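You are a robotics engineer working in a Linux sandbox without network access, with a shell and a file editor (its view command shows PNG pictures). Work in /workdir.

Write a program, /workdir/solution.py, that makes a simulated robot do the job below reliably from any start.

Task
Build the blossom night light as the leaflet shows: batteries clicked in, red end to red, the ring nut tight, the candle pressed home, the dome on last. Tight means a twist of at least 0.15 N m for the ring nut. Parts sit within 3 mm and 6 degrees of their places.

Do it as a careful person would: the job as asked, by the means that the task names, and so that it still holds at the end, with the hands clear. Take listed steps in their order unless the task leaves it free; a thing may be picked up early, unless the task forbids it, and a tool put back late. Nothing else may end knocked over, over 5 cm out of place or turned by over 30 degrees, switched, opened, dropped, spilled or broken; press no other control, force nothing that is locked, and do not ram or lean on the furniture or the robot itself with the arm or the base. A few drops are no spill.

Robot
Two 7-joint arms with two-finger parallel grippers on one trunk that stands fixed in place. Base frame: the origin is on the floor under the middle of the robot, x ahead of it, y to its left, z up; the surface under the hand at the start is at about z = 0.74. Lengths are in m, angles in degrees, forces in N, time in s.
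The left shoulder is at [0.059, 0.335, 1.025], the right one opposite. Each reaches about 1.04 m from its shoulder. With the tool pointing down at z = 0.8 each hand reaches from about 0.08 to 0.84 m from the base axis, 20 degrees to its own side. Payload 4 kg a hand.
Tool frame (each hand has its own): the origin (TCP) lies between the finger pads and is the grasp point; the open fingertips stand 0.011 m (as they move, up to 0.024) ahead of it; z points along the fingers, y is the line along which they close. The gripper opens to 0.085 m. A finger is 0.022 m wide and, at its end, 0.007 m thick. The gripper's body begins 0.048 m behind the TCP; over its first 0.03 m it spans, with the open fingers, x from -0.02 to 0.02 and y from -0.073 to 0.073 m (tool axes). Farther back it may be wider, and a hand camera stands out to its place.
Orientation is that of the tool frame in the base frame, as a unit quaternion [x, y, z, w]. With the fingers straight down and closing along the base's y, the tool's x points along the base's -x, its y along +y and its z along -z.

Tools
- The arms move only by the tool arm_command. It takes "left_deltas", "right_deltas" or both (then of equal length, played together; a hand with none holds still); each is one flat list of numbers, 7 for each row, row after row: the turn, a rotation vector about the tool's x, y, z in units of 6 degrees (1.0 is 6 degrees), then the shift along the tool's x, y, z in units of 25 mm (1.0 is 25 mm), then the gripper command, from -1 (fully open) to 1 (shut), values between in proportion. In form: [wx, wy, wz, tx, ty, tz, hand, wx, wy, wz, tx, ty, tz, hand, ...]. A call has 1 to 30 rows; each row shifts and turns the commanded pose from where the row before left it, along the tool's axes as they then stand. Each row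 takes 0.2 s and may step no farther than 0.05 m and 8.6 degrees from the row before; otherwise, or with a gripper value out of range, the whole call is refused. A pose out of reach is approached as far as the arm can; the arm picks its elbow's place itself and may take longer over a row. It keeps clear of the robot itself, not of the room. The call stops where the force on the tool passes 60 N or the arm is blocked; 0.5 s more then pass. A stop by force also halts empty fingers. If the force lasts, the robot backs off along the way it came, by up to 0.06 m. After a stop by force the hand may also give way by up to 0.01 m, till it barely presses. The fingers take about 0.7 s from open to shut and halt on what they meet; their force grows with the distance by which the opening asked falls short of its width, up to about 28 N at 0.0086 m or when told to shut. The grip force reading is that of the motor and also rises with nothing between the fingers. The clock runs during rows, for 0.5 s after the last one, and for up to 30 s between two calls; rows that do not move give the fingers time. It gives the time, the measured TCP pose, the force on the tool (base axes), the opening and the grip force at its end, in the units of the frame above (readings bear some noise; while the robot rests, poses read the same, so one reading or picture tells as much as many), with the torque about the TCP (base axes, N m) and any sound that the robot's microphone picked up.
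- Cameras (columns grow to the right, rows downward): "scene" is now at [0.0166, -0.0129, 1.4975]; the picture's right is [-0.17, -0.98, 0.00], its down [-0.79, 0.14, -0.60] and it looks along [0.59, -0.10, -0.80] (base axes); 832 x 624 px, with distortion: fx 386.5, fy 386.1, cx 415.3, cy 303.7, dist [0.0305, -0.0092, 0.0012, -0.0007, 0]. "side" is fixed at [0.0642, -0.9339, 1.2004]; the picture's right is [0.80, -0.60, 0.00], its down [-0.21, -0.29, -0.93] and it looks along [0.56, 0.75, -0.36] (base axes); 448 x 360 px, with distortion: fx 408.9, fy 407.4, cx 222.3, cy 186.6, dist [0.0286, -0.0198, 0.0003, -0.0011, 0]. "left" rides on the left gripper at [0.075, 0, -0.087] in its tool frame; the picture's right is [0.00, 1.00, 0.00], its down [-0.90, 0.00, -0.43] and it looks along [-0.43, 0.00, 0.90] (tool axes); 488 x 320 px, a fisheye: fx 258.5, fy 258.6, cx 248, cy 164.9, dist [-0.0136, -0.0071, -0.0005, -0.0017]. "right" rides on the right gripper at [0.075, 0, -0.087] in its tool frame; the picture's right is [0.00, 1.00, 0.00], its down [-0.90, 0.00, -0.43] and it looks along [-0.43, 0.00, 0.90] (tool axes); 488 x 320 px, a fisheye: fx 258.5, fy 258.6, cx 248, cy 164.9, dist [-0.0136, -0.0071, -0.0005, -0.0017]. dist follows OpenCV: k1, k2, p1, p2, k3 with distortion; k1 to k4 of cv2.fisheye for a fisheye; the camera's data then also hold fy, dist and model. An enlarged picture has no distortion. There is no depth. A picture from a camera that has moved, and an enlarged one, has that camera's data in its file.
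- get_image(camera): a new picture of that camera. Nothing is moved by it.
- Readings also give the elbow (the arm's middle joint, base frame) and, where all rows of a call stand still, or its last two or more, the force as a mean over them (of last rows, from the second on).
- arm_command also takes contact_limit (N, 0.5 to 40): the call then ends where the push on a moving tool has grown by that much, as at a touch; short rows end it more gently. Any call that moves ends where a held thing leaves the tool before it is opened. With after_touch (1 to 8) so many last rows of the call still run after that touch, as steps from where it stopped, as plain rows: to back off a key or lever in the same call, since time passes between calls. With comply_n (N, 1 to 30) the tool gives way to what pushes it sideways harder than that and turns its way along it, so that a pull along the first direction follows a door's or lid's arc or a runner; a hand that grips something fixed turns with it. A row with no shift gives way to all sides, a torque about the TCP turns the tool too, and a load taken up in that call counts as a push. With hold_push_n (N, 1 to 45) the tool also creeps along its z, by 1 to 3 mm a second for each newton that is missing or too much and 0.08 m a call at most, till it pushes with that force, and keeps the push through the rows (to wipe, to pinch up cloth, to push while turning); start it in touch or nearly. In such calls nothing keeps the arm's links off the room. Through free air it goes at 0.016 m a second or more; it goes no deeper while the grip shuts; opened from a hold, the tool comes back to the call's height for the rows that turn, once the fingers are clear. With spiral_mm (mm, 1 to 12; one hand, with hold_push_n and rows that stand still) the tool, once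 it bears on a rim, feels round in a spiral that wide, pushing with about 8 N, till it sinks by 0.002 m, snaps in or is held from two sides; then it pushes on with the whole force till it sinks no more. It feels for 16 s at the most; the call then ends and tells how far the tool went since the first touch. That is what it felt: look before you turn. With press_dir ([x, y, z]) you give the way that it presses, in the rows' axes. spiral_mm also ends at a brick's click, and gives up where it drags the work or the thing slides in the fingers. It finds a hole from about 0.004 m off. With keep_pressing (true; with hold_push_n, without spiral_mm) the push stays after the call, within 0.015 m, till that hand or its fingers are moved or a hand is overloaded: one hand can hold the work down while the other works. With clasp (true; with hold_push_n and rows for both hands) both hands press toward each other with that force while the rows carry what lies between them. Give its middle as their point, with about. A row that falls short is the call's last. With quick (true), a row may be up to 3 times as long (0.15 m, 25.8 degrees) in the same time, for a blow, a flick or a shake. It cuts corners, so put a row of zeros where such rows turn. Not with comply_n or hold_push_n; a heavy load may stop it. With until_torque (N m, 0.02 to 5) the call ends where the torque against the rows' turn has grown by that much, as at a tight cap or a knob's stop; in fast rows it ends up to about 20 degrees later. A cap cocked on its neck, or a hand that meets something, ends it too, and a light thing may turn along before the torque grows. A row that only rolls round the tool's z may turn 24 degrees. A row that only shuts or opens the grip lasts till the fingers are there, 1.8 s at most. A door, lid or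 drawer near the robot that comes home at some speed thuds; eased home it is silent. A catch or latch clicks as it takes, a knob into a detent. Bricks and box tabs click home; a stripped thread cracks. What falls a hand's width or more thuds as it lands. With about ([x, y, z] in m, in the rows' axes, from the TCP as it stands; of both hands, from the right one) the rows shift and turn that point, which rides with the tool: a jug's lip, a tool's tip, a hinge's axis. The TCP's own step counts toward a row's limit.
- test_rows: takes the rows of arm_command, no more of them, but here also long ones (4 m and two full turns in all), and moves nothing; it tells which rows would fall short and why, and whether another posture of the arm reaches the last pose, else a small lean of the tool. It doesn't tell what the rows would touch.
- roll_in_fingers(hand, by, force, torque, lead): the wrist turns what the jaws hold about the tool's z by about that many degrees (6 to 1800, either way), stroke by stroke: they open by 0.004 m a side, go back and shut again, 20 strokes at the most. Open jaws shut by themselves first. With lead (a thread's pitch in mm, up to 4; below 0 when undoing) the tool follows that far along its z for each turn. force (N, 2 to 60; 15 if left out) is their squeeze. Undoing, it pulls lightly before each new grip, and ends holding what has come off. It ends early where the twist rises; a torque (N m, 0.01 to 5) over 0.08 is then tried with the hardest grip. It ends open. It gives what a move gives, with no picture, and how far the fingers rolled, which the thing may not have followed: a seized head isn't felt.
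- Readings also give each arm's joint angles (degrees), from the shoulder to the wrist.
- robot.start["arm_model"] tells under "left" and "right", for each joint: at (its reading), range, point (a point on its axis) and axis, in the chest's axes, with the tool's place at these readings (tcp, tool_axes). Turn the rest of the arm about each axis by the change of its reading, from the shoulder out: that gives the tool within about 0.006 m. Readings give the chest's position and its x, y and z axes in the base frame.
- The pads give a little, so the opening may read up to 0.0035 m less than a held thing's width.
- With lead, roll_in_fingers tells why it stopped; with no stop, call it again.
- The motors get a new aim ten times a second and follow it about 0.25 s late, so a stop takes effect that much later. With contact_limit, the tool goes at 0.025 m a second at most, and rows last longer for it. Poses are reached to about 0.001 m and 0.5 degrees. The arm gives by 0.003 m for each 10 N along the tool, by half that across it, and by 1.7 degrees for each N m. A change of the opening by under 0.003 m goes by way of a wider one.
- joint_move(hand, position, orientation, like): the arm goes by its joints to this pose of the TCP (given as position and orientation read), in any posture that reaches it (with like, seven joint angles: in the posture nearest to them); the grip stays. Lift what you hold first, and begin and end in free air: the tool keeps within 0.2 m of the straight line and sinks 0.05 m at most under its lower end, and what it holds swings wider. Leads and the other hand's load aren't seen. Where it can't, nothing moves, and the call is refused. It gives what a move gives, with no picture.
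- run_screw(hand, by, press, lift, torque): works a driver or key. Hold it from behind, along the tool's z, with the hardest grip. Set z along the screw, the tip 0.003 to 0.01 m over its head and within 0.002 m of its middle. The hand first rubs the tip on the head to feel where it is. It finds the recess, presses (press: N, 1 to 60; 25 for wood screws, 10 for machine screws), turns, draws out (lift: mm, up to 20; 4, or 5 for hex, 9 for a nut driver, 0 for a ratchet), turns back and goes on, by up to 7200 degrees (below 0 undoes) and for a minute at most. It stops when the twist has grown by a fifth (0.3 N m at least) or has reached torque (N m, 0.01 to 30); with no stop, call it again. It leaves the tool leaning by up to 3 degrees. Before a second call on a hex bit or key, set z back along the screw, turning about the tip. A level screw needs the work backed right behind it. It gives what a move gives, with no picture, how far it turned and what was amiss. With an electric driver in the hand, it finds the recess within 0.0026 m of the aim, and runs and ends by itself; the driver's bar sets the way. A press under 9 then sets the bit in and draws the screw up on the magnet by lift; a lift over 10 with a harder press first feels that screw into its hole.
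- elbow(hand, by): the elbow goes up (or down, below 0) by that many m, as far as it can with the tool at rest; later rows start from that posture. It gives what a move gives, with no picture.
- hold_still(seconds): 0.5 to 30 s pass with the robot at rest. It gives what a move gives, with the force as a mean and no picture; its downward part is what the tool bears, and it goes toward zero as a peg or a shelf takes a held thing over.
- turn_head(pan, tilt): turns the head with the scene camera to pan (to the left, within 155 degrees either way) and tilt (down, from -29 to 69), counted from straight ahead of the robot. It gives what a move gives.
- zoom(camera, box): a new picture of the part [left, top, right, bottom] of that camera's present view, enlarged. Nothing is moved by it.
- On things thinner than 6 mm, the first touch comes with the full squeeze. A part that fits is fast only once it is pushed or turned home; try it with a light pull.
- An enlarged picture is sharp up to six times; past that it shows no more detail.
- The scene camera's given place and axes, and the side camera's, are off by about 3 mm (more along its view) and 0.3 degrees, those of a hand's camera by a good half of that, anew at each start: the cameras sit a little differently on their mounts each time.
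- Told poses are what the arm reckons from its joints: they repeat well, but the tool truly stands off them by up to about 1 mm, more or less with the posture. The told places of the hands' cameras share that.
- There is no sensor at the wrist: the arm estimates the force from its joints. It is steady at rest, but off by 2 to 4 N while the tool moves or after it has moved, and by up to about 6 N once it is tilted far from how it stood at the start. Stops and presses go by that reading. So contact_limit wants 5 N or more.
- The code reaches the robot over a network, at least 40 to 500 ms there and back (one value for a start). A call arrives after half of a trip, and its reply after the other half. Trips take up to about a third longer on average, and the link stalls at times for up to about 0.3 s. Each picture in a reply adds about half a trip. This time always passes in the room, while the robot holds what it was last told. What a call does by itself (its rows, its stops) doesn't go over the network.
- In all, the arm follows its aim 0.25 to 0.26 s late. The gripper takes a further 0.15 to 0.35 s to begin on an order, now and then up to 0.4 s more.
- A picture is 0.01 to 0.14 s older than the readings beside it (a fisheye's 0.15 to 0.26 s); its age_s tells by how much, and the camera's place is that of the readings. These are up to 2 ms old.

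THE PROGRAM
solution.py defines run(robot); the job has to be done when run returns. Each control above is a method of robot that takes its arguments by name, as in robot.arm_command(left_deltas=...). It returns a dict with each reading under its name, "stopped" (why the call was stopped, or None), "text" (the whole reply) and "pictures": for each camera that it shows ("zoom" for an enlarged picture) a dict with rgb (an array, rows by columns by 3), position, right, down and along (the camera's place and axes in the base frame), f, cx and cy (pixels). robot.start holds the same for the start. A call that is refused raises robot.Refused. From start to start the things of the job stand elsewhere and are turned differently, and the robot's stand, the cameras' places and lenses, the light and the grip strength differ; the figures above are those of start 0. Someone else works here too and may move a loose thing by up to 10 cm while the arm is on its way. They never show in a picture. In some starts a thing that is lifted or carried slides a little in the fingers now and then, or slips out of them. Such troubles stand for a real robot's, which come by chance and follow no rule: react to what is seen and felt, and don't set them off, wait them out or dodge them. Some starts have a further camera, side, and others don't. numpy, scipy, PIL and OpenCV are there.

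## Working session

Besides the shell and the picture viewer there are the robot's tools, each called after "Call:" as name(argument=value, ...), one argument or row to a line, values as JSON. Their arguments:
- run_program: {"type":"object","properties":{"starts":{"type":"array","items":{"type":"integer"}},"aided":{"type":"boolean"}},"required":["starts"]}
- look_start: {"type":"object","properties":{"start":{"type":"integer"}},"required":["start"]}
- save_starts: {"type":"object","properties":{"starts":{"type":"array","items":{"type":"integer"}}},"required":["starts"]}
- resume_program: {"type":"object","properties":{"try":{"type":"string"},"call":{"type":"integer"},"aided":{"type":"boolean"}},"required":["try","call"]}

Start 0 reads:
time: 0.0
left_position: [0.492, 0.2312, 1.0315]
left_orientation: [0.0, 1.0, 0.0, 0.0]
left_ft_force: [0.0, 0.0, 0.0]
left_torque: [0.0, 0.0, 0.0]
left_opening: 0.0853
left_grip_force: 0.1
left_joint angles: [-9.8, 22.7, -33.2, 84.7, 12.6, 76.2, 155.6]
left_elbow: [0.2159, 0.3629, 1.4141]
right_position: [0.5056, -0.1994, 0.9879]
right_orientation: [0.0, 1.0, 0.0, -0.001]
right_ft_force: [0.0, 0.0, 0.0]
right_torque: [0.0, 0.0, 0.0]
right_opening: 0.0853
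right_grip_force: 0.0
right_joint angles: [-14.2, 32.3, -49.9, 85.7, 25.2, 73.8, 141.6]
right_elbow: [0.2719, -0.3921, 1.3829]
chest position: [-0.0, 0.0001, 1.0249]
chest axes: [[1.0, 0.0, 0.0], [0.0, 1.0, 0.0], [0.0, 0.0, 1.0]]
head pan, tilt: [-10.1, 53.4]
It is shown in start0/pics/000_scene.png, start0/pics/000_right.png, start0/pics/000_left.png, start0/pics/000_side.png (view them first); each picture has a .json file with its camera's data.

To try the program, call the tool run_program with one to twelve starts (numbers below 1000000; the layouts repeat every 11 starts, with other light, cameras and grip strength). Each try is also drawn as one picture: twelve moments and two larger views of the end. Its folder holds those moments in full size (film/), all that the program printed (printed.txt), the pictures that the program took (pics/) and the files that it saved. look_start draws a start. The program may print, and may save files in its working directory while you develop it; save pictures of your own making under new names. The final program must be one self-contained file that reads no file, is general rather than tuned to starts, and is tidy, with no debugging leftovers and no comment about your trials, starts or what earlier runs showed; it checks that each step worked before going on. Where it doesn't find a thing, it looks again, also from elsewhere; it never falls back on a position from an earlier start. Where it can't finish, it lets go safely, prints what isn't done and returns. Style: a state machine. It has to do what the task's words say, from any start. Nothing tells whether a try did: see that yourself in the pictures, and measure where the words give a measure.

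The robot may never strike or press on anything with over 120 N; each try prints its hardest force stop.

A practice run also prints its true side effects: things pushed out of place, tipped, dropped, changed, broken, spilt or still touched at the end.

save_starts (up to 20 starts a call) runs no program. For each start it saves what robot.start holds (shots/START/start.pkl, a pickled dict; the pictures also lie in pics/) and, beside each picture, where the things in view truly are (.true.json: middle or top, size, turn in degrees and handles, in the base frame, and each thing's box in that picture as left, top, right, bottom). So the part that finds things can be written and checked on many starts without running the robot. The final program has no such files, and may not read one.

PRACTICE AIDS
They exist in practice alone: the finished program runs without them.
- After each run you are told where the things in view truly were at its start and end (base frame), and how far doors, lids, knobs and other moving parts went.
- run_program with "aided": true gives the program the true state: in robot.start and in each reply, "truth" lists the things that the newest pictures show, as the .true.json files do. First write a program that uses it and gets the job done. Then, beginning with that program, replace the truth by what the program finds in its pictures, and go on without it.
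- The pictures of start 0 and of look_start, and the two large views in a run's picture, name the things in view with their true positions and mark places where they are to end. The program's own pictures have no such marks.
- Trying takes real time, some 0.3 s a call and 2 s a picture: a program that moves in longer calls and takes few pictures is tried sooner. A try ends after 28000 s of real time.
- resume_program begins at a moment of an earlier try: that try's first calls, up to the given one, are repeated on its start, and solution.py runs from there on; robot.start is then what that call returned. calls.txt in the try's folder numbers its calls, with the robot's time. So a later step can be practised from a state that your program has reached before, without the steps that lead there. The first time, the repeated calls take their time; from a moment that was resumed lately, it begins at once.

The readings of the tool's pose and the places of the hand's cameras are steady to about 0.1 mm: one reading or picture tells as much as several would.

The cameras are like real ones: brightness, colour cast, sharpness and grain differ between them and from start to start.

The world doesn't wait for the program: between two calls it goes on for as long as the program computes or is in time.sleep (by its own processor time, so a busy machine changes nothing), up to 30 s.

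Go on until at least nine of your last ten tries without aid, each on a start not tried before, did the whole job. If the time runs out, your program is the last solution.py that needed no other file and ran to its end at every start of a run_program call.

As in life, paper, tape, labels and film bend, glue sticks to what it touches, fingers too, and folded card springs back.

```bash
cd /workdir; ls -laR . | head -50; cat start0/pics/*.json; nproc; free -g; python3 -V; pip list 2>/dev/null | head -80
```

```text
.:
total 16
drwxr-xr-x  4 agent agent 4096 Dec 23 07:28 .
drwxr-xr-x 22 root  root  4096 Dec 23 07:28 ..
drwxr-xr-x  2 agent agent 4096 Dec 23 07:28 pics
drwxr-xr-x  3 agent agent 4096 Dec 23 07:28 start0

./pics:
total 8
drwxr-xr-x 2 agent agent 4096 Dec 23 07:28 .
drwxr-xr-x 4 agent agent 4096 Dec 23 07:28 ..

./start0:
total 12
drwxr-xr-x 3 agent agent 4096 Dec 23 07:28 .
drwxr-xr-x 4 agent agent 4096 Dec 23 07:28 ..
drwxr-xr-x 2 agent agent 4096 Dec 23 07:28 pics

./start0/pics:
total 1300
drwxr-xr-x 2 agent agent   4096 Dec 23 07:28 .
drwxr-xr-x 3 agent agent   4096 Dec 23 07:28 ..
-rw-r--r-- 1 agent agent    272 Jan  1  1970 000_left.json
-rw-r--r-- 1 agent agent 216831 Jan  1  1970 000_left.png
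-rw-r--r-- 1 agent agent    273 Jan  1  1970 000_right.json
-rw-r--r-- 1 agent agent 215803 Jan  1  1970 000_right.png
-rw-r--r-- 1 agent agent    279 Jan  1  1970 000_scene.json
-rw-r--r-- 1 agent agent 614788 Jan  1  1970 000_scene.png
-rw-r--r-- 1 agent agent    277 Jan  1  1970 000_side.json
-rw-r--r-- 1 agent agent 250749 Jan  1  1970 000_side.png
{"position": [0.4172, 0.2316, 1.1175], "right": [-0.0001, 1.0, 0.0009], "down": [0.903, -0.0003, 0.4296], "along": [0.4296, 0.0008, -0.903], "f": 258.5, "cx": 248.0, "cy": 164.9, "fy": 258.6, "dist": [-0.0136, -0.0071, -0.0005, -0.0017], "model": "fisheye", "age_s": 0.22}{"position": [0.4312, -0.1989, 1.0773], "right": [0.001, 1.0, -0.0], "down": [0.9037, -0.0009, 0.4281], "along": [0.4281, -0.0005, -0.9037], "f": 258.5, "cx": 248.0, "cy": 164.9, "fy": 258.6, "dist": [-0.0136, -0.0071, -0.0005, -0.0017], "model": "fisheye", "age_s": 0.227}{"position": [0.0166, -0.0129, 1.4975], "right": [-0.1749, -0.9846, 0.0], "down": [-0.7902, 0.1404, -0.5966], "along": [0.5874, -0.1043, -0.8025], "f": 386.5, "cx": 415.3, "cy": 303.7, "fy": 386.1, "dist": [0.0305, -0.0092, 0.0012, -0.0007, 0], "model": "radial", "age_s": 0.028}{"position": [0.0642, -0.9339, 1.2004], "right": [0.8012, -0.5984, 0.0], "down": [-0.2138, -0.2863, -0.934], "along": [0.5589, 0.7483, -0.3574], "f": 408.9, "cx": 222.3, "cy": 186.6, "fy": 407.4, "dist": [0.0286, -0.0198, 0.0003, -0.0011, 0], "model": "radial", "age_s": 0.019}2
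               total        used        free      shared  buff/cache   available
Mem:               3           0           3           0           0           3
Swap:              0           0           0
Python 3.13.15
```

View /workdir/start0/pics/000_scene.png

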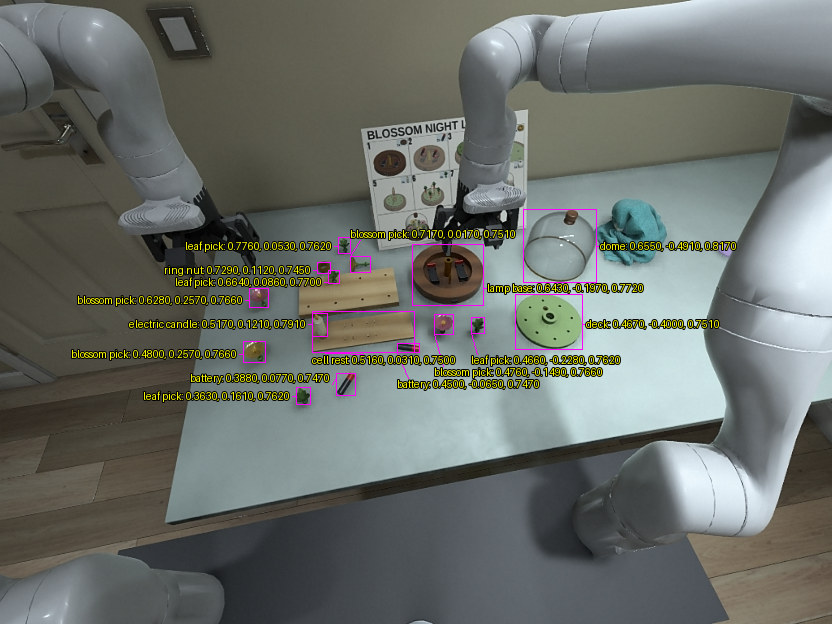

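View /workdir/start0/pics/000_right.png

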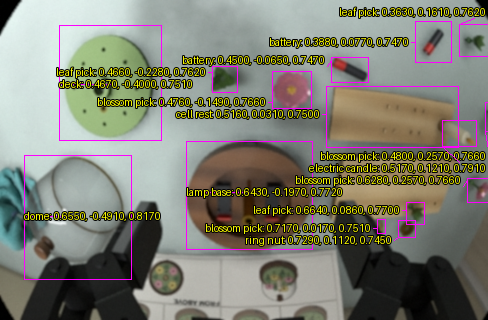

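View /workdir/start0/pics/000_left.png

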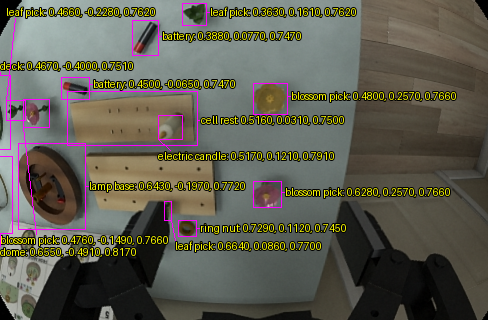

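View /workdir/start0/pics/000_side.png

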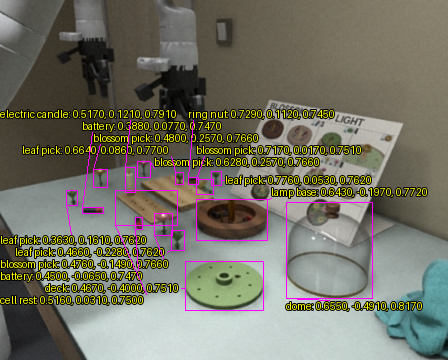

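Call:
save_starts(
  starts=[0,1,2,3,4,5,6,7,8,9,10,11,12,13,14,15,16,17,18,19],
)

```text
shots/0: start.pkl, pics/000_scene.true.json, pics/000_right.true.json, pics/000_left.true.json, pics/000_side.true.json
shots/1: start.pkl, pics/000_scene.true.json, pics/000_right.true.json, pics/000_left.true.json, pics/000_side.true.json
shots/2: start.pkl, pics/000_scene.true.json, pics/000_right.true.json, pics/000_left.true.json, pics/000_side.true.json
shots/3: start.pkl, pics/000_scene.true.json, pics/000_right.true.json, pics/000_left.true.json, pics/000_side.true.json
shots/4: start.pkl, pics/000_scene.true.json, pics/000_right.true.json, pics/000_left.true.json, pics/000_side.true.json
shots/5: start.pkl, pics/000_scene.true.json, pics/000_right.true.json, pics/000_left.true.json, pics/000_side.true.json
shots/6: start.pkl, pics/000_scene.true.json, pics/000_right.true.json, pics/000_left.true.json, pics/000_side.true.json
shots/7: start.pkl, pics/000_scene.true.json, pics/000_right.true.json, pics/000_left.true.json, pics/000_side.true.json
shots/8: start.pkl, pics/000_scene.true.json, pics/000_right.true.json, pics/000_left.true.json, pics/000_side.true.json
shots/9: start.pkl, pics/000_scene.true.json, pics/000_right.true.json, pics/000_left.true.json, pics/000_side.true.json
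shots/10: start.pkl, pics/000_scene.true.json, pics/000_right.true.json, pics/000_left.true.json, pics/000_side.true.json
shots/11: start.pkl, pics/000_scene.true.json, pics/000_right.true.json, pics/000_left.true.json, pics/000_side.true.json
shots/12: start.pkl, pics/000_scene.true.json, pics/000_right.true.json, pics/000_left.true.json, pics/000_side.true.json
shots/13: start.pkl, pics/000_scene.true.json, pics/000_right.true.json, pics/000_left.true.json, pics/000_side.true.json
shots/14: start.pkl, pics/000_scene.true.json, pics/000_right.true.json, pics/000_left.true.json, pics/000_side.true.json
shots/15: start.pkl, pics/000_scene.true.json, pics/000_right.true.json, pics/000_left.true.json, pics/000_side.true.json
shots/16: start.pkl, pics/000_scene.true.json, pics/000_right.true.json, pics/000_left.true.json, pics/000_side.true.json
shots/17: start.pkl, pics/000_scene.true.json, pics/000_right.true.json, pics/000_left.true.json, pics/000_side.true.json
shots/18: start.pkl, pics/000_scene.true.json, pics/000_right.true.json, pics/000_left.true.json, pics/000_side.true.json
shots/19: start.pkl, pics/000_scene.true.json, pics/000_right.true.json, pics/000_left.true.json, pics/000_side.true.json
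```

```bash
cd /workdir; ls shots shots/0 shots/0/pics; python3 -c "
import pickle, json
s=pickle.load(open('shots/0/start.pkl','rb'))
for k,v in s.items():
    if k=='pictures':
        for c,p in v.items(): print(c,{a:(b.shape if hasattr(b,'shape') else b) for a,b in p.items()})
    else: print(k, repr(v)[:3000])
"; cat shots/0/pics/000_scene.true.json
```

```text
shots:
0
1
10
11
12
13
14
15
16
17
18
19
2
3
4
5
6
7
8
9

shots/0:
pics
start.pkl

shots/0/pics:
000_left.json
000_left.png
000_left.true.json
000_right.json
000_right.png
000_right.true.json
000_scene.json
000_scene.png
000_scene.true.json
000_side.json
000_side.png
000_side.true.json
stopped None
text 'time: 0.0\nleft_position: [0.492, 0.2312, 1.0315]\nleft_orientation: [0.0, 1.0, 0.0, 0.0]\nleft_ft_force: [0.0, 0.0, 0.0]\nleft_torque: [0.0, 0.0, 0.0]\nleft_opening: 0.0853\nleft_grip_force: 0.1\nleft_joint angles: [-9.8, 22.7, -33.2, 84.7, 12.6, 76.2, 155.6]\nleft_elbow: [0.2159, 0.3629, 1.4141]\nright_position: [0.5056, -0.1994, 0.9879]\nright_orientation: [0.0, 1.0, 0.0, -0.001]\nright_ft_force: [0.0, 0.0, 0.0]\nright_torque: [0.0, 0.0, 0.0]\nright_opening: 0.0853\nright_grip_force: 0.0\nright_joint angles: [-14.2, 32.3, -49.9, 85.7, 25.2, 73.8, 141.6]\nright_elbow: [0.2719, -0.3921, 1.3829]\nchest position: [-0.0, 0.0001, 1.0249]\nchest axes: [[1.0, 0.0, 0.0], [0.0, 1.0, 0.0], [0.0, 0.0, 1.0]]\nhead pan, tilt: [-10.1, 53.4]'
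time 0.0
left_position [0.492, 0.2312, 1.0315]
left_orientation [0.0, 1.0, 0.0, 0.0]
left_ft_force [0.0, 0.0, 0.0]
left_torque [0.0, 0.0, 0.0]
left_opening 0.0853
left_grip_force 0.1
left_joint angles [-9.8, 22.7, -33.2, 84.7, 12.6, 76.2, 155.6]
left_elbow [0.2159, 0.3629, 1.4141]
right_position [0.5056, -0.1994, 0.9879]
right_orientation [0.0, 1.0, 0.0, -0.001]
right_ft_force [0.0, 0.0, 0.0]
right_torque [0.0, 0.0, 0.0]
right_opening 0.0853
right_grip_force 0.0
right_joint angles [-14.2, 32.3, -49.9, 85.7, 25.2, 73.8, 141.6]
right_elbow [0.2719, -0.3921, 1.3829]
chest position [-0.0, 0.0001, 1.0249]
chest axes [[1.0, 0.0, 0.0], [0.0, 1.0, 0.0], [0.0, 0.0, 1.0]]
head pan, tilt [-10.1, 53.4]
scene {'position': (3,), 'right': (3,), 'down': (3,), 'along': (3,), 'f': 386.5, 'cx': 415.3, 'cy': 303.7, 'fy': 386.1, 'dist': (5,), 'model': 'radial', 'age_s': 0.028, 'rgb': (624, 832, 3)}
right {'position': (3,), 'right': (3,), 'down': (3,), 'along': (3,), 'f': 258.5, 'cx': 248.0, 'cy': 164.9, 'fy': 258.6, 'dist': (4,), 'model': 'fisheye', 'age_s': 0.227, 'rgb': (320, 488, 3)}
left {'position': (3,), 'right': (3,), 'down': (3,), 'along': (3,), 'f': 258.5, 'cx': 248.0, 'cy': 164.9, 'fy': 258.6, 'dist': (4,), 'model': 'fisheye', 'age_s': 0.22, 'rgb': (320, 488, 3)}
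side {'position': (3,), 'right': (3,), 'down': (3,), 'along': (3,), 'f': 408.9, 'cx': 222.3, 'cy': 186.6, 'fy': 407.4, 'dist': (5,), 'model': 'radial', 'age_s': 0.019, 'rgb': (360, 448, 3)}
arm_model {'left': {'at': [-9.77, 22.74, -33.2, 84.72, 12.59, 76.24, 155.6], 'range': [[-175.0, 175.0], [-126.0, 126.0], [-175.0, 175.0], [2.0, 145.0], [-175.0, 175.0], [-117.0, 117.0], [-175.0, 175.0]], 'point': [[0.06, 0.33, -0.1284], [0.0591, 0.3353, 0.0], [0.1382, 0.3554, 0.194], [0.216, 0.3634, 0.3894], [0.3982, 0.274, 0.3413], [0.4919, 0.2314, 0.3162], [0.4919, 0.2312, 0.1487]], 'axis': [[0.0, 0.0, -1.0], [-0.1698, 0.9855, 0.0], [0.381, 0.0656, 0.9223], [0.3557, 0.9103, -0.2117], [0.8849, -0.4009, -0.2372], [0.4127, 0.9109, 0.0001], [0.0006, -0.0002, -1.0]], 'slides': [False, False, False, False, False, False, False], 'tcp': [0.492, 0.2312, 0.0067], 'tool_axes': [[-1.0, -0.0005, -0.0006], [-0.0005, 1.0, -0.0002], [0.0006, -0.0002, -1.0]]}, 'right': {'at': [-14.24, 32.34, -49.89, 85.67, 25.22, 73.82, 141.62], 'range': [[-175.0, 175.0], [-126.0, 126.0], [-175.0, 175.0], [2.0, 145.0], [-175.0, 175.0], [-117.0, 117.0], [-175.0, 175.0]], 'point': [[0.06, -0.33, -0.1284], [0.0587, -0.3352, 0.0], [0.1662, -0.3691, 0.1777], [0.2723, -0.3918, 0.3581], [0.4263, -0.2626, 0.3024], [0.5059, -0.1994, 0.2727], [0.5056, -0.1994, 0.1053]], 'axis': [[0.0, 0.0, 1.0], [0.246, 0.9693, 0.0], [-0.5186, 0.1316, -0.8449], [-0.4678, 0.7834, 0.4092], [-0.7529, -0.5957, 0.2798], [-0.6205, 0.7842, 0.0001], [0.0011, 0.0007, 1.0]], 'slides': [False, False, False, False, False, False, False], 'tcp': [0.5055, -0.1995, -0.0368], 'tool_axes': [[-1.0, 0.0005, 0.0011], [0.0005, 1.0, -0.0007], [-0.0011, -0.0007, -1.0]]}}
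{"time_s": 0.0, "things": [{"name": "lamp base", "centre": [0.643, -0.197, 0.772], "size": [0.18, 0.18, 0.064], "yaw": -91.0, "tilt": 0, "foot_top_z": [0.74, 0.804], "box": [412, 244, 483, 305]}, {"name": "deck", "centre": [0.467, -0.4, 0.751], "size": [0.15, 0.15, 0.022], "yaw": 83.0, "tilt": 0, "foot_top_z": [0.74, 0.762], "box": [515, 294, 582, 349]}, {"name": "leaf pick", "centre": [0.363, 0.161, 0.762], "size": [0.03, 0.029, 0.044], "yaw": -103.0, "tilt": 0, "foot_top_z": [0.74, 0.784], "box": [296, 387, 310, 404]}, {"name": "blossom pick", "centre": [0.628, 0.257, 0.766], "size": [0.041, 0.039, 0.051], "yaw": 108.0, "tilt": 0, "foot_top_z": [0.74, 0.791], "box": [249, 288, 268, 307]}, {"name": "leaf pick", "centre": [0.776, 0.053, 0.762], "size": [0.03, 0.029, 0.044], "yaw": -121.0, "tilt": 0, "foot_top_z": [0.74, 0.784], "box": [338, 237, 350, 253]}, {"name": "blossom pick", "centre": [0.717, 0.017, 0.751], "size": [0.041, 0.039, 0.051], "yaw": -122.0, "tilt": 70, "foot_top_z": [0.718, 0.784], "box": [350, 256, 370, 272]}, {"name": "leaf pick", "centre": [0.466, -0.228, 0.762], "size": [0.03, 0.029, 0.044], "yaw": 78.0, "tilt": 0, "foot_top_z": [0.74, 0.784], "box": [471, 317, 484, 333]}, {"name": "blossom pick", "centre": [0.476, -0.149, 0.766], "size": [0.041, 0.039, 0.051], "yaw": -148.0, "tilt": 0, "foot_top_z": [0.74, 0.791], "box": [434, 314, 453, 334]}, {"name": "leaf pick", "centre": [0.664, 0.086, 0.77], "size": [0.03, 0.029, 0.044], "yaw": -91.0, "tilt": 0, "foot_top_z": [0.748, 0.792], "box": [328, 270, 339, 283]}, {"name": "blossom pick", "centre": [0.48, 0.257, 0.766], "size": [0.041, 0.039, 0.051], "yaw": 114.0, "tilt": 0, "foot_top_z": [0.74, 0.791], "box": [243, 341, 265, 362]}, {"name": "dome", "centre": [0.655, -0.491, 0.817], "size": [0.16, 0.16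, 0.155], "yaw": -95.0, "tilt": 0, "foot_top_z": [0.74, 0.895], "box": [523, 209, 596, 282]}, {"name": "battery", "centre": [0.45, -0.065, 0.747], "size": [0.014, 0.05, 0.014], "yaw": -19.0, "tilt": 119, "foot_top_z": [0.738, 0.757], "box": [397, 343, 419, 352]}, {"name": "battery", "centre": [0.388, 0.077, 0.747], "size": [0.014, 0.05, 0.014], "yaw": -126.0, "tilt": 0, "foot_top_z": [0.74, 0.754], "box": [336, 373, 355, 395]}, {"name": "ring nut", "centre": [0.729, 0.112, 0.745], "size": [0.032, 0.032, 0.011], "yaw": 120.0, "tilt": 0, "foot_top_z": [0.74, 0.751], "box": [317, 262, 330, 273]}, {"name": "electric candle", "centre": [0.517, 0.121, 0.791], "size": [0.021, 0.021, 0.084], "yaw": 89.0, "tilt": 0, "foot_top_z": [0.748, 0.833], "box": [312, 313, 327, 336]}, {"name": "cell rest", "centre": [0.516, 0.031, 0.75], "size": [0.23, 0.075, 0.02], "yaw": -91.0, "tilt": 0, "foot_top_z": [0.74, 0.76], "box": [312, 311, 414, 352]}]}
```

```bash
cd /workdir; cat > mont.py <<'E'
import sys
from PIL import Image
def mont(files,out,cols,scale=1,crop=None):
    ims=[Image.open(f).convert('RGB') for f in files]
    if crop: ims=[i.crop(crop) for i in ims]
    ims=[i.resize((int(i.width*scale),int(i.height*scale)),Image.LANCZOS) for i in ims]
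    w=max(i.width for i in ims);h=max(i.height for i in ims)
    rows=(len(ims)+cols-1)//cols
    M=Image.new('RGB',(w*cols,h*rows))
    for k,i in enumerate(ims): M.paste(i,(w*(k%cols),h*(k//cols)))
    M.save(out)
if __name__=='__main__':
    mont(sys.argv[4:],sys.argv[1],int(sys.argv[2]),float(sys.argv[3]))
E
mkdir -p v; python3 -c "
from mont import mont
mont([f'shots/{i}/pics/000_scene.png' for i in range(6)],'v/a.png',2,1.3,(100,80,750,480))
mont([f'shots/{i}/pics/000_scene.png' for i in range(6,12)],'v/b.png',2,1.3,(100,80,750,480))
"
python3 - <<'E'
import json,glob,pickle
for s in range(12):
    d={}
    for f in sorted(glob.glob(f'/workdir/shots/{s}/pics/*.true.json')):
        for t in json.load(open(f))['things']:
            d[(t['name'],tuple(t['centre']))]=t
    st=pickle.load(open(f'/workdir/shots/{s}/start.pkl','rb'))
    print('---',s,list(st['pictures']),st['left_position'],st['right_position'],st['head pan, tilt'])
    for k in sorted(d): 
        t=d[k];print('  ',t['name'],t['centre'],t['size'] if t['name'] not in ('battery',) else '',t['yaw'],t['tilt'],t['foot_top_z'][0])
E
```

```text
--- 0 ['scene', 'right', 'left', 'side'] [0.492, 0.2312, 1.0315] [0.5056, -0.1994, 0.9879] [-10.1, 53.4]
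   battery [0.388, 0.077, 0.747]  -126.0 0 0.74
   battery [0.45, -0.065, 0.747]  -19.0 119 0.738
   blossom pick [0.476, -0.149, 0.766] [0.041, 0.039, 0.051] -148.0 0 0.74
   blossom pick [0.48, 0.257, 0.766] [0.041, 0.039, 0.051] 114.0 0 0.74
   blossom pick [0.628, 0.257, 0.766] [0.041, 0.039, 0.051] 108.0 0 0.74
   blossom pick [0.717, 0.017, 0.751] [0.041, 0.039, 0.051] -122.0 70 0.718
   cell rest [0.516, 0.031, 0.75] [0.23, 0.075, 0.02] -91.0 0 0.74
   deck [0.467, -0.4, 0.751] [0.15, 0.15, 0.022] 83.0 0 0.74
   dome [0.655, -0.491, 0.817] [0.16, 0.16, 0.155] -95.0 0 0.74
   electric candle [0.517, 0.121, 0.791] [0.021, 0.021, 0.084] 89.0 0 0.748
   lamp base [0.643, -0.197, 0.772] [0.18, 0.18, 0.064] -91.0 0 0.74
   leaf pick [0.363, 0.161, 0.762] [0.03, 0.029, 0.044] -103.0 0 0.74
   leaf pick [0.466, -0.228, 0.762] [0.03, 0.029, 0.044] 78.0 0 0.74
   leaf pick [0.664, 0.086, 0.77] [0.03, 0.029, 0.044] -91.0 0 0.748
   leaf pick [0.776, 0.053, 0.762] [0.03, 0.029, 0.044] -121.0 0 0.74
   ring nut [0.729, 0.112, 0.745] [0.032, 0.032, 0.011] 120.0 0 0.74
--- 1 ['scene', 'right', 'left', 'side'] [0.441, 0.3181, 1.0923] [0.5365, -0.0877, 1.0047] [-0.1, 51.4]
   battery [0.379, 0.283, 0.747]  -5.0 0 0.74
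   battery [0.406, 0.07, 0.747]  -144.0 0 0.74
   blossom pick [0.438, 0.367, 0.766] [0.041, 0.039, 0.051] 118.0 0 0.74
   blossom pick [0.616, 0.1, 0.774] [0.041, 0.039, 0.051] 43.0 0 0.748
   blossom pick [0.627, 0.4, 0.766] [0.041, 0.039, 0.051] 102.0 0 0.74
   blossom pick [0.827, 0.226, 0.766] [0.041, 0.039, 0.051] 166.0 0 0.74
   deck [0.47, -0.293, 0.751] [0.15, 0.15, 0.022] 163.0 0 0.74
   dome [0.694, -0.363, 0.817] [0.16, 0.16, 0.155] -84.0 0 0.74
   electric candle [0.515, 0.285, 0.791] [0.021, 0.021, 0.084] 90.0 0 0.748
   lamp base [0.582, -0.044, 0.772] [0.18, 0.18, 0.064] -88.0 0 0.74
   leaf pick [0.684, 0.227, 0.77] [0.03, 0.029, 0.044] -90.0 0 0.748
   leaf pick [0.719, 0.045, 0.762] [0.03, 0.029, 0.044] -7.0 0 0.74
   leaf pick [0.723, -0.133, 0.762] [0.03, 0.029, 0.044] 28.0 0 0.74
   leaf pick [0.773, 0.285, 0.762] [0.03, 0.029, 0.044] 170.0 0 0.74
   night light leaflet [0.87, -0.05, 0.873] [0.42, 0.193, 0.265] -90.0 0 0.74
   ring nut [0.515, 0.173, 0.751] [0.032, 0.032, 0.011] -29.0 0 0.746
--- 2 ['scene', 'right', 'left', 'side'] [0.4378, 0.1415, 1.0443] [0.4613, -0.288, 1.0219] [-10.1, 51.0]
   battery [0.42, 0.111, 0.747]  -24.0 126 0.737
   battery [0.425, -0.213, 0.747]  38.0 0 0.74
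   blossom pick [0.326, -0.117, 0.766] [0.041, 0.039, 0.051] 74.0 0 0.74
   blossom pick [0.473, 0.249, 0.766] [0.041, 0.039, 0.051] -137.0 0 0.74
   blossom pick [0.564, 0.039, 0.753] [0.041, 0.039, 0.051] -167.0 63 0.719
   blossom pick [0.597, 0.237, 0.766] [0.041, 0.039, 0.051] -19.0 0 0.74
   cell rest [0.515, 0.045, 0.75] [0.23, 0.075, 0.02] -90.0 0 0.74
   deck [0.54, -0.413, 0.751] [0.15, 0.15, 0.022] -85.0 0 0.74
   dome [0.72, -0.508, 0.817] [0.16, 0.16, 0.155] -80.0 0 0.74
   electric candle [0.515, 0.135, 0.791] [0.021, 0.021, 0.084] 90.0 0 0.748
   lamp base [0.575, -0.2, 0.772] [0.18, 0.18, 0.064] -90.0 0 0.74
   leaf pick [0.421, -0.1, 0.762] [0.03, 0.029, 0.044] 155.0 0 0.74
   leaf pick [0.718, -0.047, 0.762] [0.03, 0.029, 0.044] -176.0 0 0.74
   leaf pick [0.736, 0.241, 0.762] [0.03, 0.029, 0.044] -8.0 0 0.74
   leaf pick [0.814, 0.156, 0.762] [0.03, 0.029, 0.044] 165.0 0 0.74
   ring nut [0.406, 0.065, 0.745] [0.032, 0.032, 0.011] -174.0 0 0.74
--- 3 ['scene', 'right', 'left', 'side'] [0.5083, 0.1913, 1.0033] [0.4207, -0.1861, 1.081] [-10.4, 47.3]
   battery [0.626, 0.242, 0.747]  3.0 0 0.74
   battery [0.783, -0.006, 0.747]  -163.0 0 0.74
   blossom pick [0.403, 0.128, 0.766] [0.041, 0.039, 0.051] -173.0 0 0.74
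   blossom pick [0.436, -0.215, 0.766] [0.041, 0.039, 0.051] -79.0 0 0.74
   blossom pick [0.677, 0.215, 0.766] [0.041, 0.039, 0.051] 166.0 0 0.74
   blossom pick [0.717, -0.345, 0.766] [0.041, 0.039, 0.051] -33.0 0 0.74
   cell rest [0.565, 0.045, 0.75] [0.23, 0.075, 0.02] -90.0 0 0.74
   deck [0.524, -0.431, 0.751] [0.15, 0.15, 0.022] 63.0 0 0.74
   dome [0.745, -0.475, 0.817] [0.16, 0.16, 0.155] -90.0 0 0.74
   electric candle [0.565, 0.135, 0.791] [0.021, 0.021, 0.084] 90.0 0 0.748
   lamp base [0.644, -0.202, 0.772] [0.18, 0.18, 0.064] -86.0 0 0.74
   leaf pick [0.424, -0.101, 0.762] [0.03, 0.029, 0.044] 97.0 0 0.74
   leaf pick [0.496, -0.142, 0.762] [0.03, 0.029, 0.044] -4.0 0 0.74
   leaf pick [0.748, 0.24, 0.762] [0.03, 0.029, 0.044] 59.0 0 0.74
   leaf pick [0.83, 0.059, 0.762] [0.03, 0.029, 0.044] -18.0 0 0.74
   ring nut [0.559, 0.207, 0.745] [0.032, 0.032, 0.011] -130.0 0 0.74
--- 4 ['scene', 'right', 'left', 'side'] [0.5028, 0.2059, 1.0273] [0.4179, -0.1918, 1.0809] [-11.8, 51.9]
   battery [0.409, 0.026, 0.747]  15.0 0 0.74
   battery [0.847, 0.043, 0.747]  108.0 0 0.74
   blossom pick [0.416, 0.169, 0.766] [0.041, 0.039, 0.051] 49.0 0 0.74
   blossom pick [0.595, 0.229, 0.766] [0.041, 0.039, 0.051] -61.0 0 0.74
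   blossom pick [0.719, -0.157, 0.766] [0.041, 0.039, 0.051] -148.0 0 0.74
   blossom pick [0.755, 0.121, 0.766] [0.041, 0.039, 0.051] 43.0 0 0.74
   cell rest [0.533, 0.051, 0.75] [0.23, 0.075, 0.02] -92.0 0 0.74
   deck [0.449, -0.403, 0.751] [0.15, 0.15, 0.022] -171.0 0 0.74
   dome [0.682, -0.453, 0.817] [0.16, 0.16, 0.155] -98.0 0 0.74
   electric candle [0.536, 0.141, 0.791] [0.021, 0.021, 0.084] 88.0 0 0.748
   lamp base [0.575, -0.2, 0.772] [0.18, 0.18, 0.064] -90.0 0 0.74
   leaf pick [0.437, -0.126, 0.762] [0.03, 0.029, 0.044] 162.0 0 0.74
   leaf pick [0.616, 0.013, 0.77] [0.03, 0.029, 0.044] -90.0 0 0.748
   leaf pick [0.702, -0.258, 0.762] [0.03, 0.029, 0.044] 81.0 0 0.74
   leaf pick [0.779, 0.203, 0.762] [0.03, 0.029, 0.044] 18.0 0 0.74
   ring nut [0.375, -0.183, 0.745] [0.032, 0.032, 0.011] 156.0 0 0.74
--- 5 ['scene', 'right', 'left', 'side'] [0.447, 0.3087, 1.0631] [0.5197, -0.1594, 1.0386] [-9.1, 57.6]
   battery [0.414, 0.262, 0.747]  -40.0 0 0.74
   battery [0.842, 0.296, 0.747]  -56.0 0 0.74
   blossom pick [0.554, 0.335, 0.766] [0.041, 0.039, 0.051] 5.0 0 0.74
   blossom pick [0.639, 0.268, 0.751] [0.041, 0.039, 0.051] 79.0 70 0.716
   blossom pick [0.727, -0.119, 0.766] [0.041, 0.039, 0.051] -126.0 0 0.74
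   blossom pick [0.783, 0.219, 0.766] [0.041, 0.039, 0.051] 90.0 0 0.74
   cell rest [0.515, 0.145, 0.75] [0.23, 0.075, 0.02] -90.0 0 0.74
   deck [0.472, -0.342, 0.751] [0.15, 0.15, 0.022] 54.0 0 0.74
   dome [0.693, -0.41, 0.817] [0.16, 0.16, 0.155] -97.0 0 0.74
   electric candle [0.515, 0.235, 0.791] [0.021, 0.021, 0.084] 90.0 0 0.748
   lamp base [0.582, -0.102, 0.772] [0.18, 0.18, 0.064] -90.0 0 0.74
   leaf pick [0.365, 0.337, 0.762] [0.03, 0.029, 0.044] -16.0 0 0.74
   leaf pick [0.416, 0.073, 0.762] [0.03, 0.029, 0.044] 28.0 0 0.74
   leaf pick [0.734, 0.159, 0.762] [0.03, 0.029, 0.044] 48.0 0 0.74
   leaf pick [0.737, 0.008, 0.762] [0.03, 0.029, 0.044] 94.0 0 0.74
   ring nut [0.423, 0.185, 0.745] [0.032, 0.032, 0.011] -161.0 0 0.74
--- 6 ['scene', 'right', 'left', 'side'] [0.4807, 0.3439, 1.046] [0.4529, -0.0787, 1.0576] [-8.1, 50.2]
   battery [0.54, 0.037, 0.753]  64.0 0 0.746
   battery [0.584, 0.327, 0.747]  105.0 0 0.74
   blossom pick [0.423, 0.117, 0.766] [0.041, 0.039, 0.051] 147.0 0 0.74
   blossom pick [0.751, -0.018, 0.766] [0.041, 0.039, 0.051] -31.0 0 0.74
   blossom pick [0.767, 0.294, 0.766] [0.041, 0.039, 0.051] 146.0 0 0.74
   blossom pick [0.843, 0.17, 0.766] [0.041, 0.039, 0.051] 39.0 0 0.74
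   cell rest [0.559, 0.136, 0.75] [0.23, 0.075, 0.02] -90.0 0 0.74
   deck [0.537, -0.389, 0.751] [0.15, 0.15, 0.022] -72.0 0 0.74
   dome [0.737, -0.364, 0.817] [0.16, 0.16, 0.155] -87.0 0 0.74
   electric candle [0.559, 0.226, 0.791] [0.021, 0.021, 0.084] 90.0 0 0.748
   lamp base [0.617, -0.096, 0.772] [0.18, 0.18, 0.064] -91.0 0 0.74
   leaf pick [0.481, -0.057, 0.762] [0.03, 0.029, 0.044] 13.0 0 0.74
   leaf pick [0.638, 0.211, 0.762] [0.03, 0.029, 0.044] -135.0 0 0.74
   leaf pick [0.695, -0.231, 0.762] [0.03, 0.029, 0.044] -49.0 0 0.74
   leaf pick [0.777, 0.163, 0.762] [0.03, 0.029, 0.044] -85.0 0 0.74
   ring nut [0.475, 0.297, 0.745] [0.032, 0.032, 0.011] 153.0 0 0.74
--- 7 ['scene', 'right', 'left', 'side'] [0.4324, 0.1566, 1.0589] [0.4704, -0.2727, 1.0055] [-12.6, 53.3]
   battery [0.794, 0.085, 0.747]  -153.0 0 0.74
   battery [0.852, 0.066, 0.747]  -22.0 0 0.74
   blossom pick [0.421, 0.017, 0.766] [0.041, 0.039, 0.051] -142.0 0 0.74
   blossom pick [0.678, 0.194, 0.766] [0.041, 0.039, 0.051] 118.0 0 0.74
   blossom pick [0.716, -0.055, 0.766] [0.041, 0.039, 0.051] -57.0 0 0.74
   blossom pick [0.727, -0.212, 0.766] [0.041, 0.039, 0.051] -127.0 0 0.74
   cell rest [0.515, 0.045, 0.75] [0.23, 0.075, 0.02] -90.0 0 0.74
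   deck [0.487, -0.429, 0.751] [0.15, 0.15, 0.022] 4.0 0 0.74
   dome [0.693, -0.513, 0.817] [0.16, 0.16, 0.155] -89.0 0 0.74
   electric candle [0.515, 0.135, 0.791] [0.021, 0.021, 0.084] 90.0 0 0.748
   lamp base [0.576, -0.187, 0.772] [0.18, 0.18, 0.064] -93.0 0 0.74
   leaf pick [0.337, 0.148, 0.762] [0.03, 0.029, 0.044] -162.0 0 0.74
   leaf pick [0.502, 0.204, 0.762] [0.03, 0.029, 0.044] 139.0 0 0.74
   leaf pick [0.596, 0.261, 0.762] [0.03, 0.029, 0.044] 29.0 0 0.74
   leaf pick [0.732, -0.346, 0.762] [0.03, 0.029, 0.044] 82.0 0 0.74
   ring nut [0.403, -0.293, 0.745] [0.032, 0.032, 0.011] -176.0 0 0.74
--- 8 ['scene', 'right', 'left', 'side'] [0.4265, 0.1714, 1.0688] [0.4897, -0.2359, 0.994] [-6.1, 50.0]
   battery [0.476, 0.299, 0.747]  130.0 0 0.74
   battery [0.489, 0.086, 0.747]  -50.0 61 0.738
   blossom pick [0.424, 0.191, 0.766] [0.041, 0.039, 0.051] -105.0 1 0.74
   blossom pick [0.665, 0.051, 0.774] [0.041, 0.039, 0.051] -87.0 0 0.748
   blossom pick [0.753, 0.244, 0.766] [0.041, 0.039, 0.051] -20.0 0 0.74
   blossom pick [0.761, -0.037, 0.766] [0.041, 0.039, 0.051] 28.0 0 0.74
   cell rest [0.566, 0.131, 0.75] [0.23, 0.075, 0.02] -91.0 0 0.74
   deck [0.507, -0.336, 0.751] [0.15, 0.15, 0.022] -159.0 0 0.74
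   dome [0.736, -0.376, 0.817] [0.16, 0.16, 0.155] -90.0 0 0.74
   electric candle [0.567, 0.221, 0.791] [0.021, 0.021, 0.084] 89.0 0 0.748
   lamp base [0.625, -0.1, 0.772] [0.18, 0.18, 0.064] -90.0 0 0.74
   leaf pick [0.451, -0.093, 0.762] [0.03, 0.029, 0.044] 19.0 0 0.74
   leaf pick [0.559, 0.322, 0.762] [0.03, 0.029, 0.044] -58.0 0 0.74
   leaf pick [0.664, 0.359, 0.762] [0.03, 0.029, 0.044] 38.0 0 0.74
   leaf pick [0.716, -0.23, 0.762] [0.03, 0.029, 0.044] -89.0 0 0.74
   ring nut [0.816, 0.171, 0.745] [0.032, 0.032, 0.011] 171.0 0 0.74
--- 9 ['scene', 'right', 'left', 'side'] [0.4173, 0.1915, 1.073] [0.5059, -0.1979, 1.0099] [-7.1, 51.5]
   battery [0.578, 0.09, 0.753]  -163.0 0 0.746
   battery [0.607, 0.252, 0.747]  -116.0 0 0.74
   blossom pick [0.44, 0.087, 0.766] [0.041, 0.039, 0.051] 96.0 0 0.74
   blossom pick [0.461, -0.062, 0.766] [0.041, 0.039, 0.051] -83.0 0 0.74
   blossom pick [0.594, 0.331, 0.766] [0.041, 0.039, 0.051] 103.0 0 0.74
   blossom pick [0.923, 0.203, 0.766] [0.041, 0.039, 0.051] 140.0 0 0.74
   cell rest [0.575, 0.094, 0.75] [0.23, 0.075, 0.02] -96.0 0 0.74
   deck [0.45, -0.207, 0.751] [0.15, 0.15, 0.022] 81.0 0 0.74
   dome [0.65, -0.461, 0.817] [0.16, 0.16, 0.155] 0.0 0 0.74
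   electric candle [0.584, 0.184, 0.791] [0.021, 0.021, 0.084] 84.0 0 0.748
   lamp base [0.695, -0.136, 0.772] [0.18, 0.18, 0.064] -3.0 0 0.74
   leaf pick [0.433, 0.192, 0.762] [0.03, 0.029, 0.044] 150.0 0 0.74
   leaf pick [0.693, 0.289, 0.762] [0.03, 0.029, 0.044] -115.0 0 0.74
   leaf pick [0.785, 0.192, 0.762] [0.03, 0.029, 0.044] 116.0 0 0.74
   leaf pick [0.828, 0.128, 0.762] [0.03, 0.029, 0.044] -76.0 0 0.74
   ring nut [0.556, -0.079, 0.745] [0.032, 0.032, 0.011] -162.0 0 0.74
--- 10 ['scene', 'right', 'left', 'side'] [0.5034, 0.2067, 0.9978] [0.5137, -0.1766, 1.0106] [-10.6, 50.8]
   battery [0.764, 0.331, 0.747]  136.0 0 0.74
   battery [0.883, 0.236, 0.747]  35.0 0 0.74
   blossom pick [0.522, 0.298, 0.766] [0.041, 0.039, 0.051] 83.0 0 0.74
   blossom pick [0.603, -0.266, 0.766] [0.041, 0.039, 0.051] 86.0 0 0.74
   blossom pick [0.607, 0.154, 0.774] [0.041, 0.039, 0.051] -91.0 0 0.748
   blossom pick [0.731, -0.07, 0.766] [0.041, 0.039, 0.051] 11.0 0 0.74
   cell rest [0.515, 0.145, 0.75] [0.23, 0.075, 0.02] -90.0 0 0.74
   deck [0.451, -0.379, 0.751] [0.15, 0.15, 0.022] 154.0 0 0.74
   dome [0.766, -0.413, 0.817] [0.16, 0.16, 0.155] -93.0 0 0.74
   electric candle [0.515, 0.235, 0.791] [0.021, 0.021, 0.084] 90.0 0 0.748
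   lamp base [0.593, -0.131, 0.772] [0.18, 0.18, 0.064] -88.0 0 0.74
   leaf pick [0.426, 0.225, 0.762] [0.03, 0.029, 0.044] -155.0 0 0.74
   leaf pick [0.668, -0.289, 0.762] [0.03, 0.029, 0.044] 67.0 0 0.74
   leaf pick [0.668, 0.331, 0.762] [0.03, 0.029, 0.044] -4.0 0 0.74
   leaf pick [0.713, 0.261, 0.749] [0.03, 0.029, 0.044] 118.0 74 0.723
   ring nut [0.395, 0.087, 0.745] [0.032, 0.032, 0.011] -66.0 0 0.74
--- 11 ['scene', 'right', 'left', 'side'] [0.4306, 0.1616, 1.0695] [0.404, -0.2194, 1.094] [-16.9, 58.1]
   battery [0.388, 0.077, 0.747]  -126.0 0 0.74
   battery [0.45, -0.065, 0.747]  -19.0 119 0.738
   blossom pick [0.476, -0.149, 0.766] [0.041, 0.039, 0.051] -148.0 0 0.74
   blossom pick [0.48, 0.257, 0.766] [0.041, 0.039, 0.051] 114.0 0 0.74
   blossom pick [0.628, 0.257, 0.766] [0.041, 0.039, 0.051] 108.0 0 0.74
   blossom pick [0.717, 0.017, 0.751] [0.041, 0.039, 0.051] -122.0 70 0.718
   cell rest [0.516, 0.031, 0.75] [0.23, 0.075, 0.02] -91.0 0 0.74
   deck [0.467, -0.4, 0.751] [0.15, 0.15, 0.022] 83.0 0 0.74
   dome [0.655, -0.491, 0.817] [0.16, 0.16, 0.155] -95.0 0 0.74
   electric candle [0.517, 0.121, 0.791] [0.021, 0.021, 0.084] 89.0 0 0.748
   lamp base [0.643, -0.197, 0.772] [0.18, 0.18, 0.064] -91.0 0 0.74
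   leaf pick [0.363, 0.161, 0.762] [0.03, 0.029, 0.044] -103.0 0 0.74
   leaf pick [0.466, -0.228, 0.762] [0.03, 0.029, 0.044] 78.0 0 0.74
   leaf pick [0.664, 0.086, 0.77] [0.03, 0.029, 0.044] -91.0 0 0.748
   leaf pick [0.776, 0.053, 0.762] [0.03, 0.029, 0.044] -121.0 0 0.74
   ring nut [0.729, 0.112, 0.745] [0.032, 0.032, 0.011] 120.0 0 0.74
```

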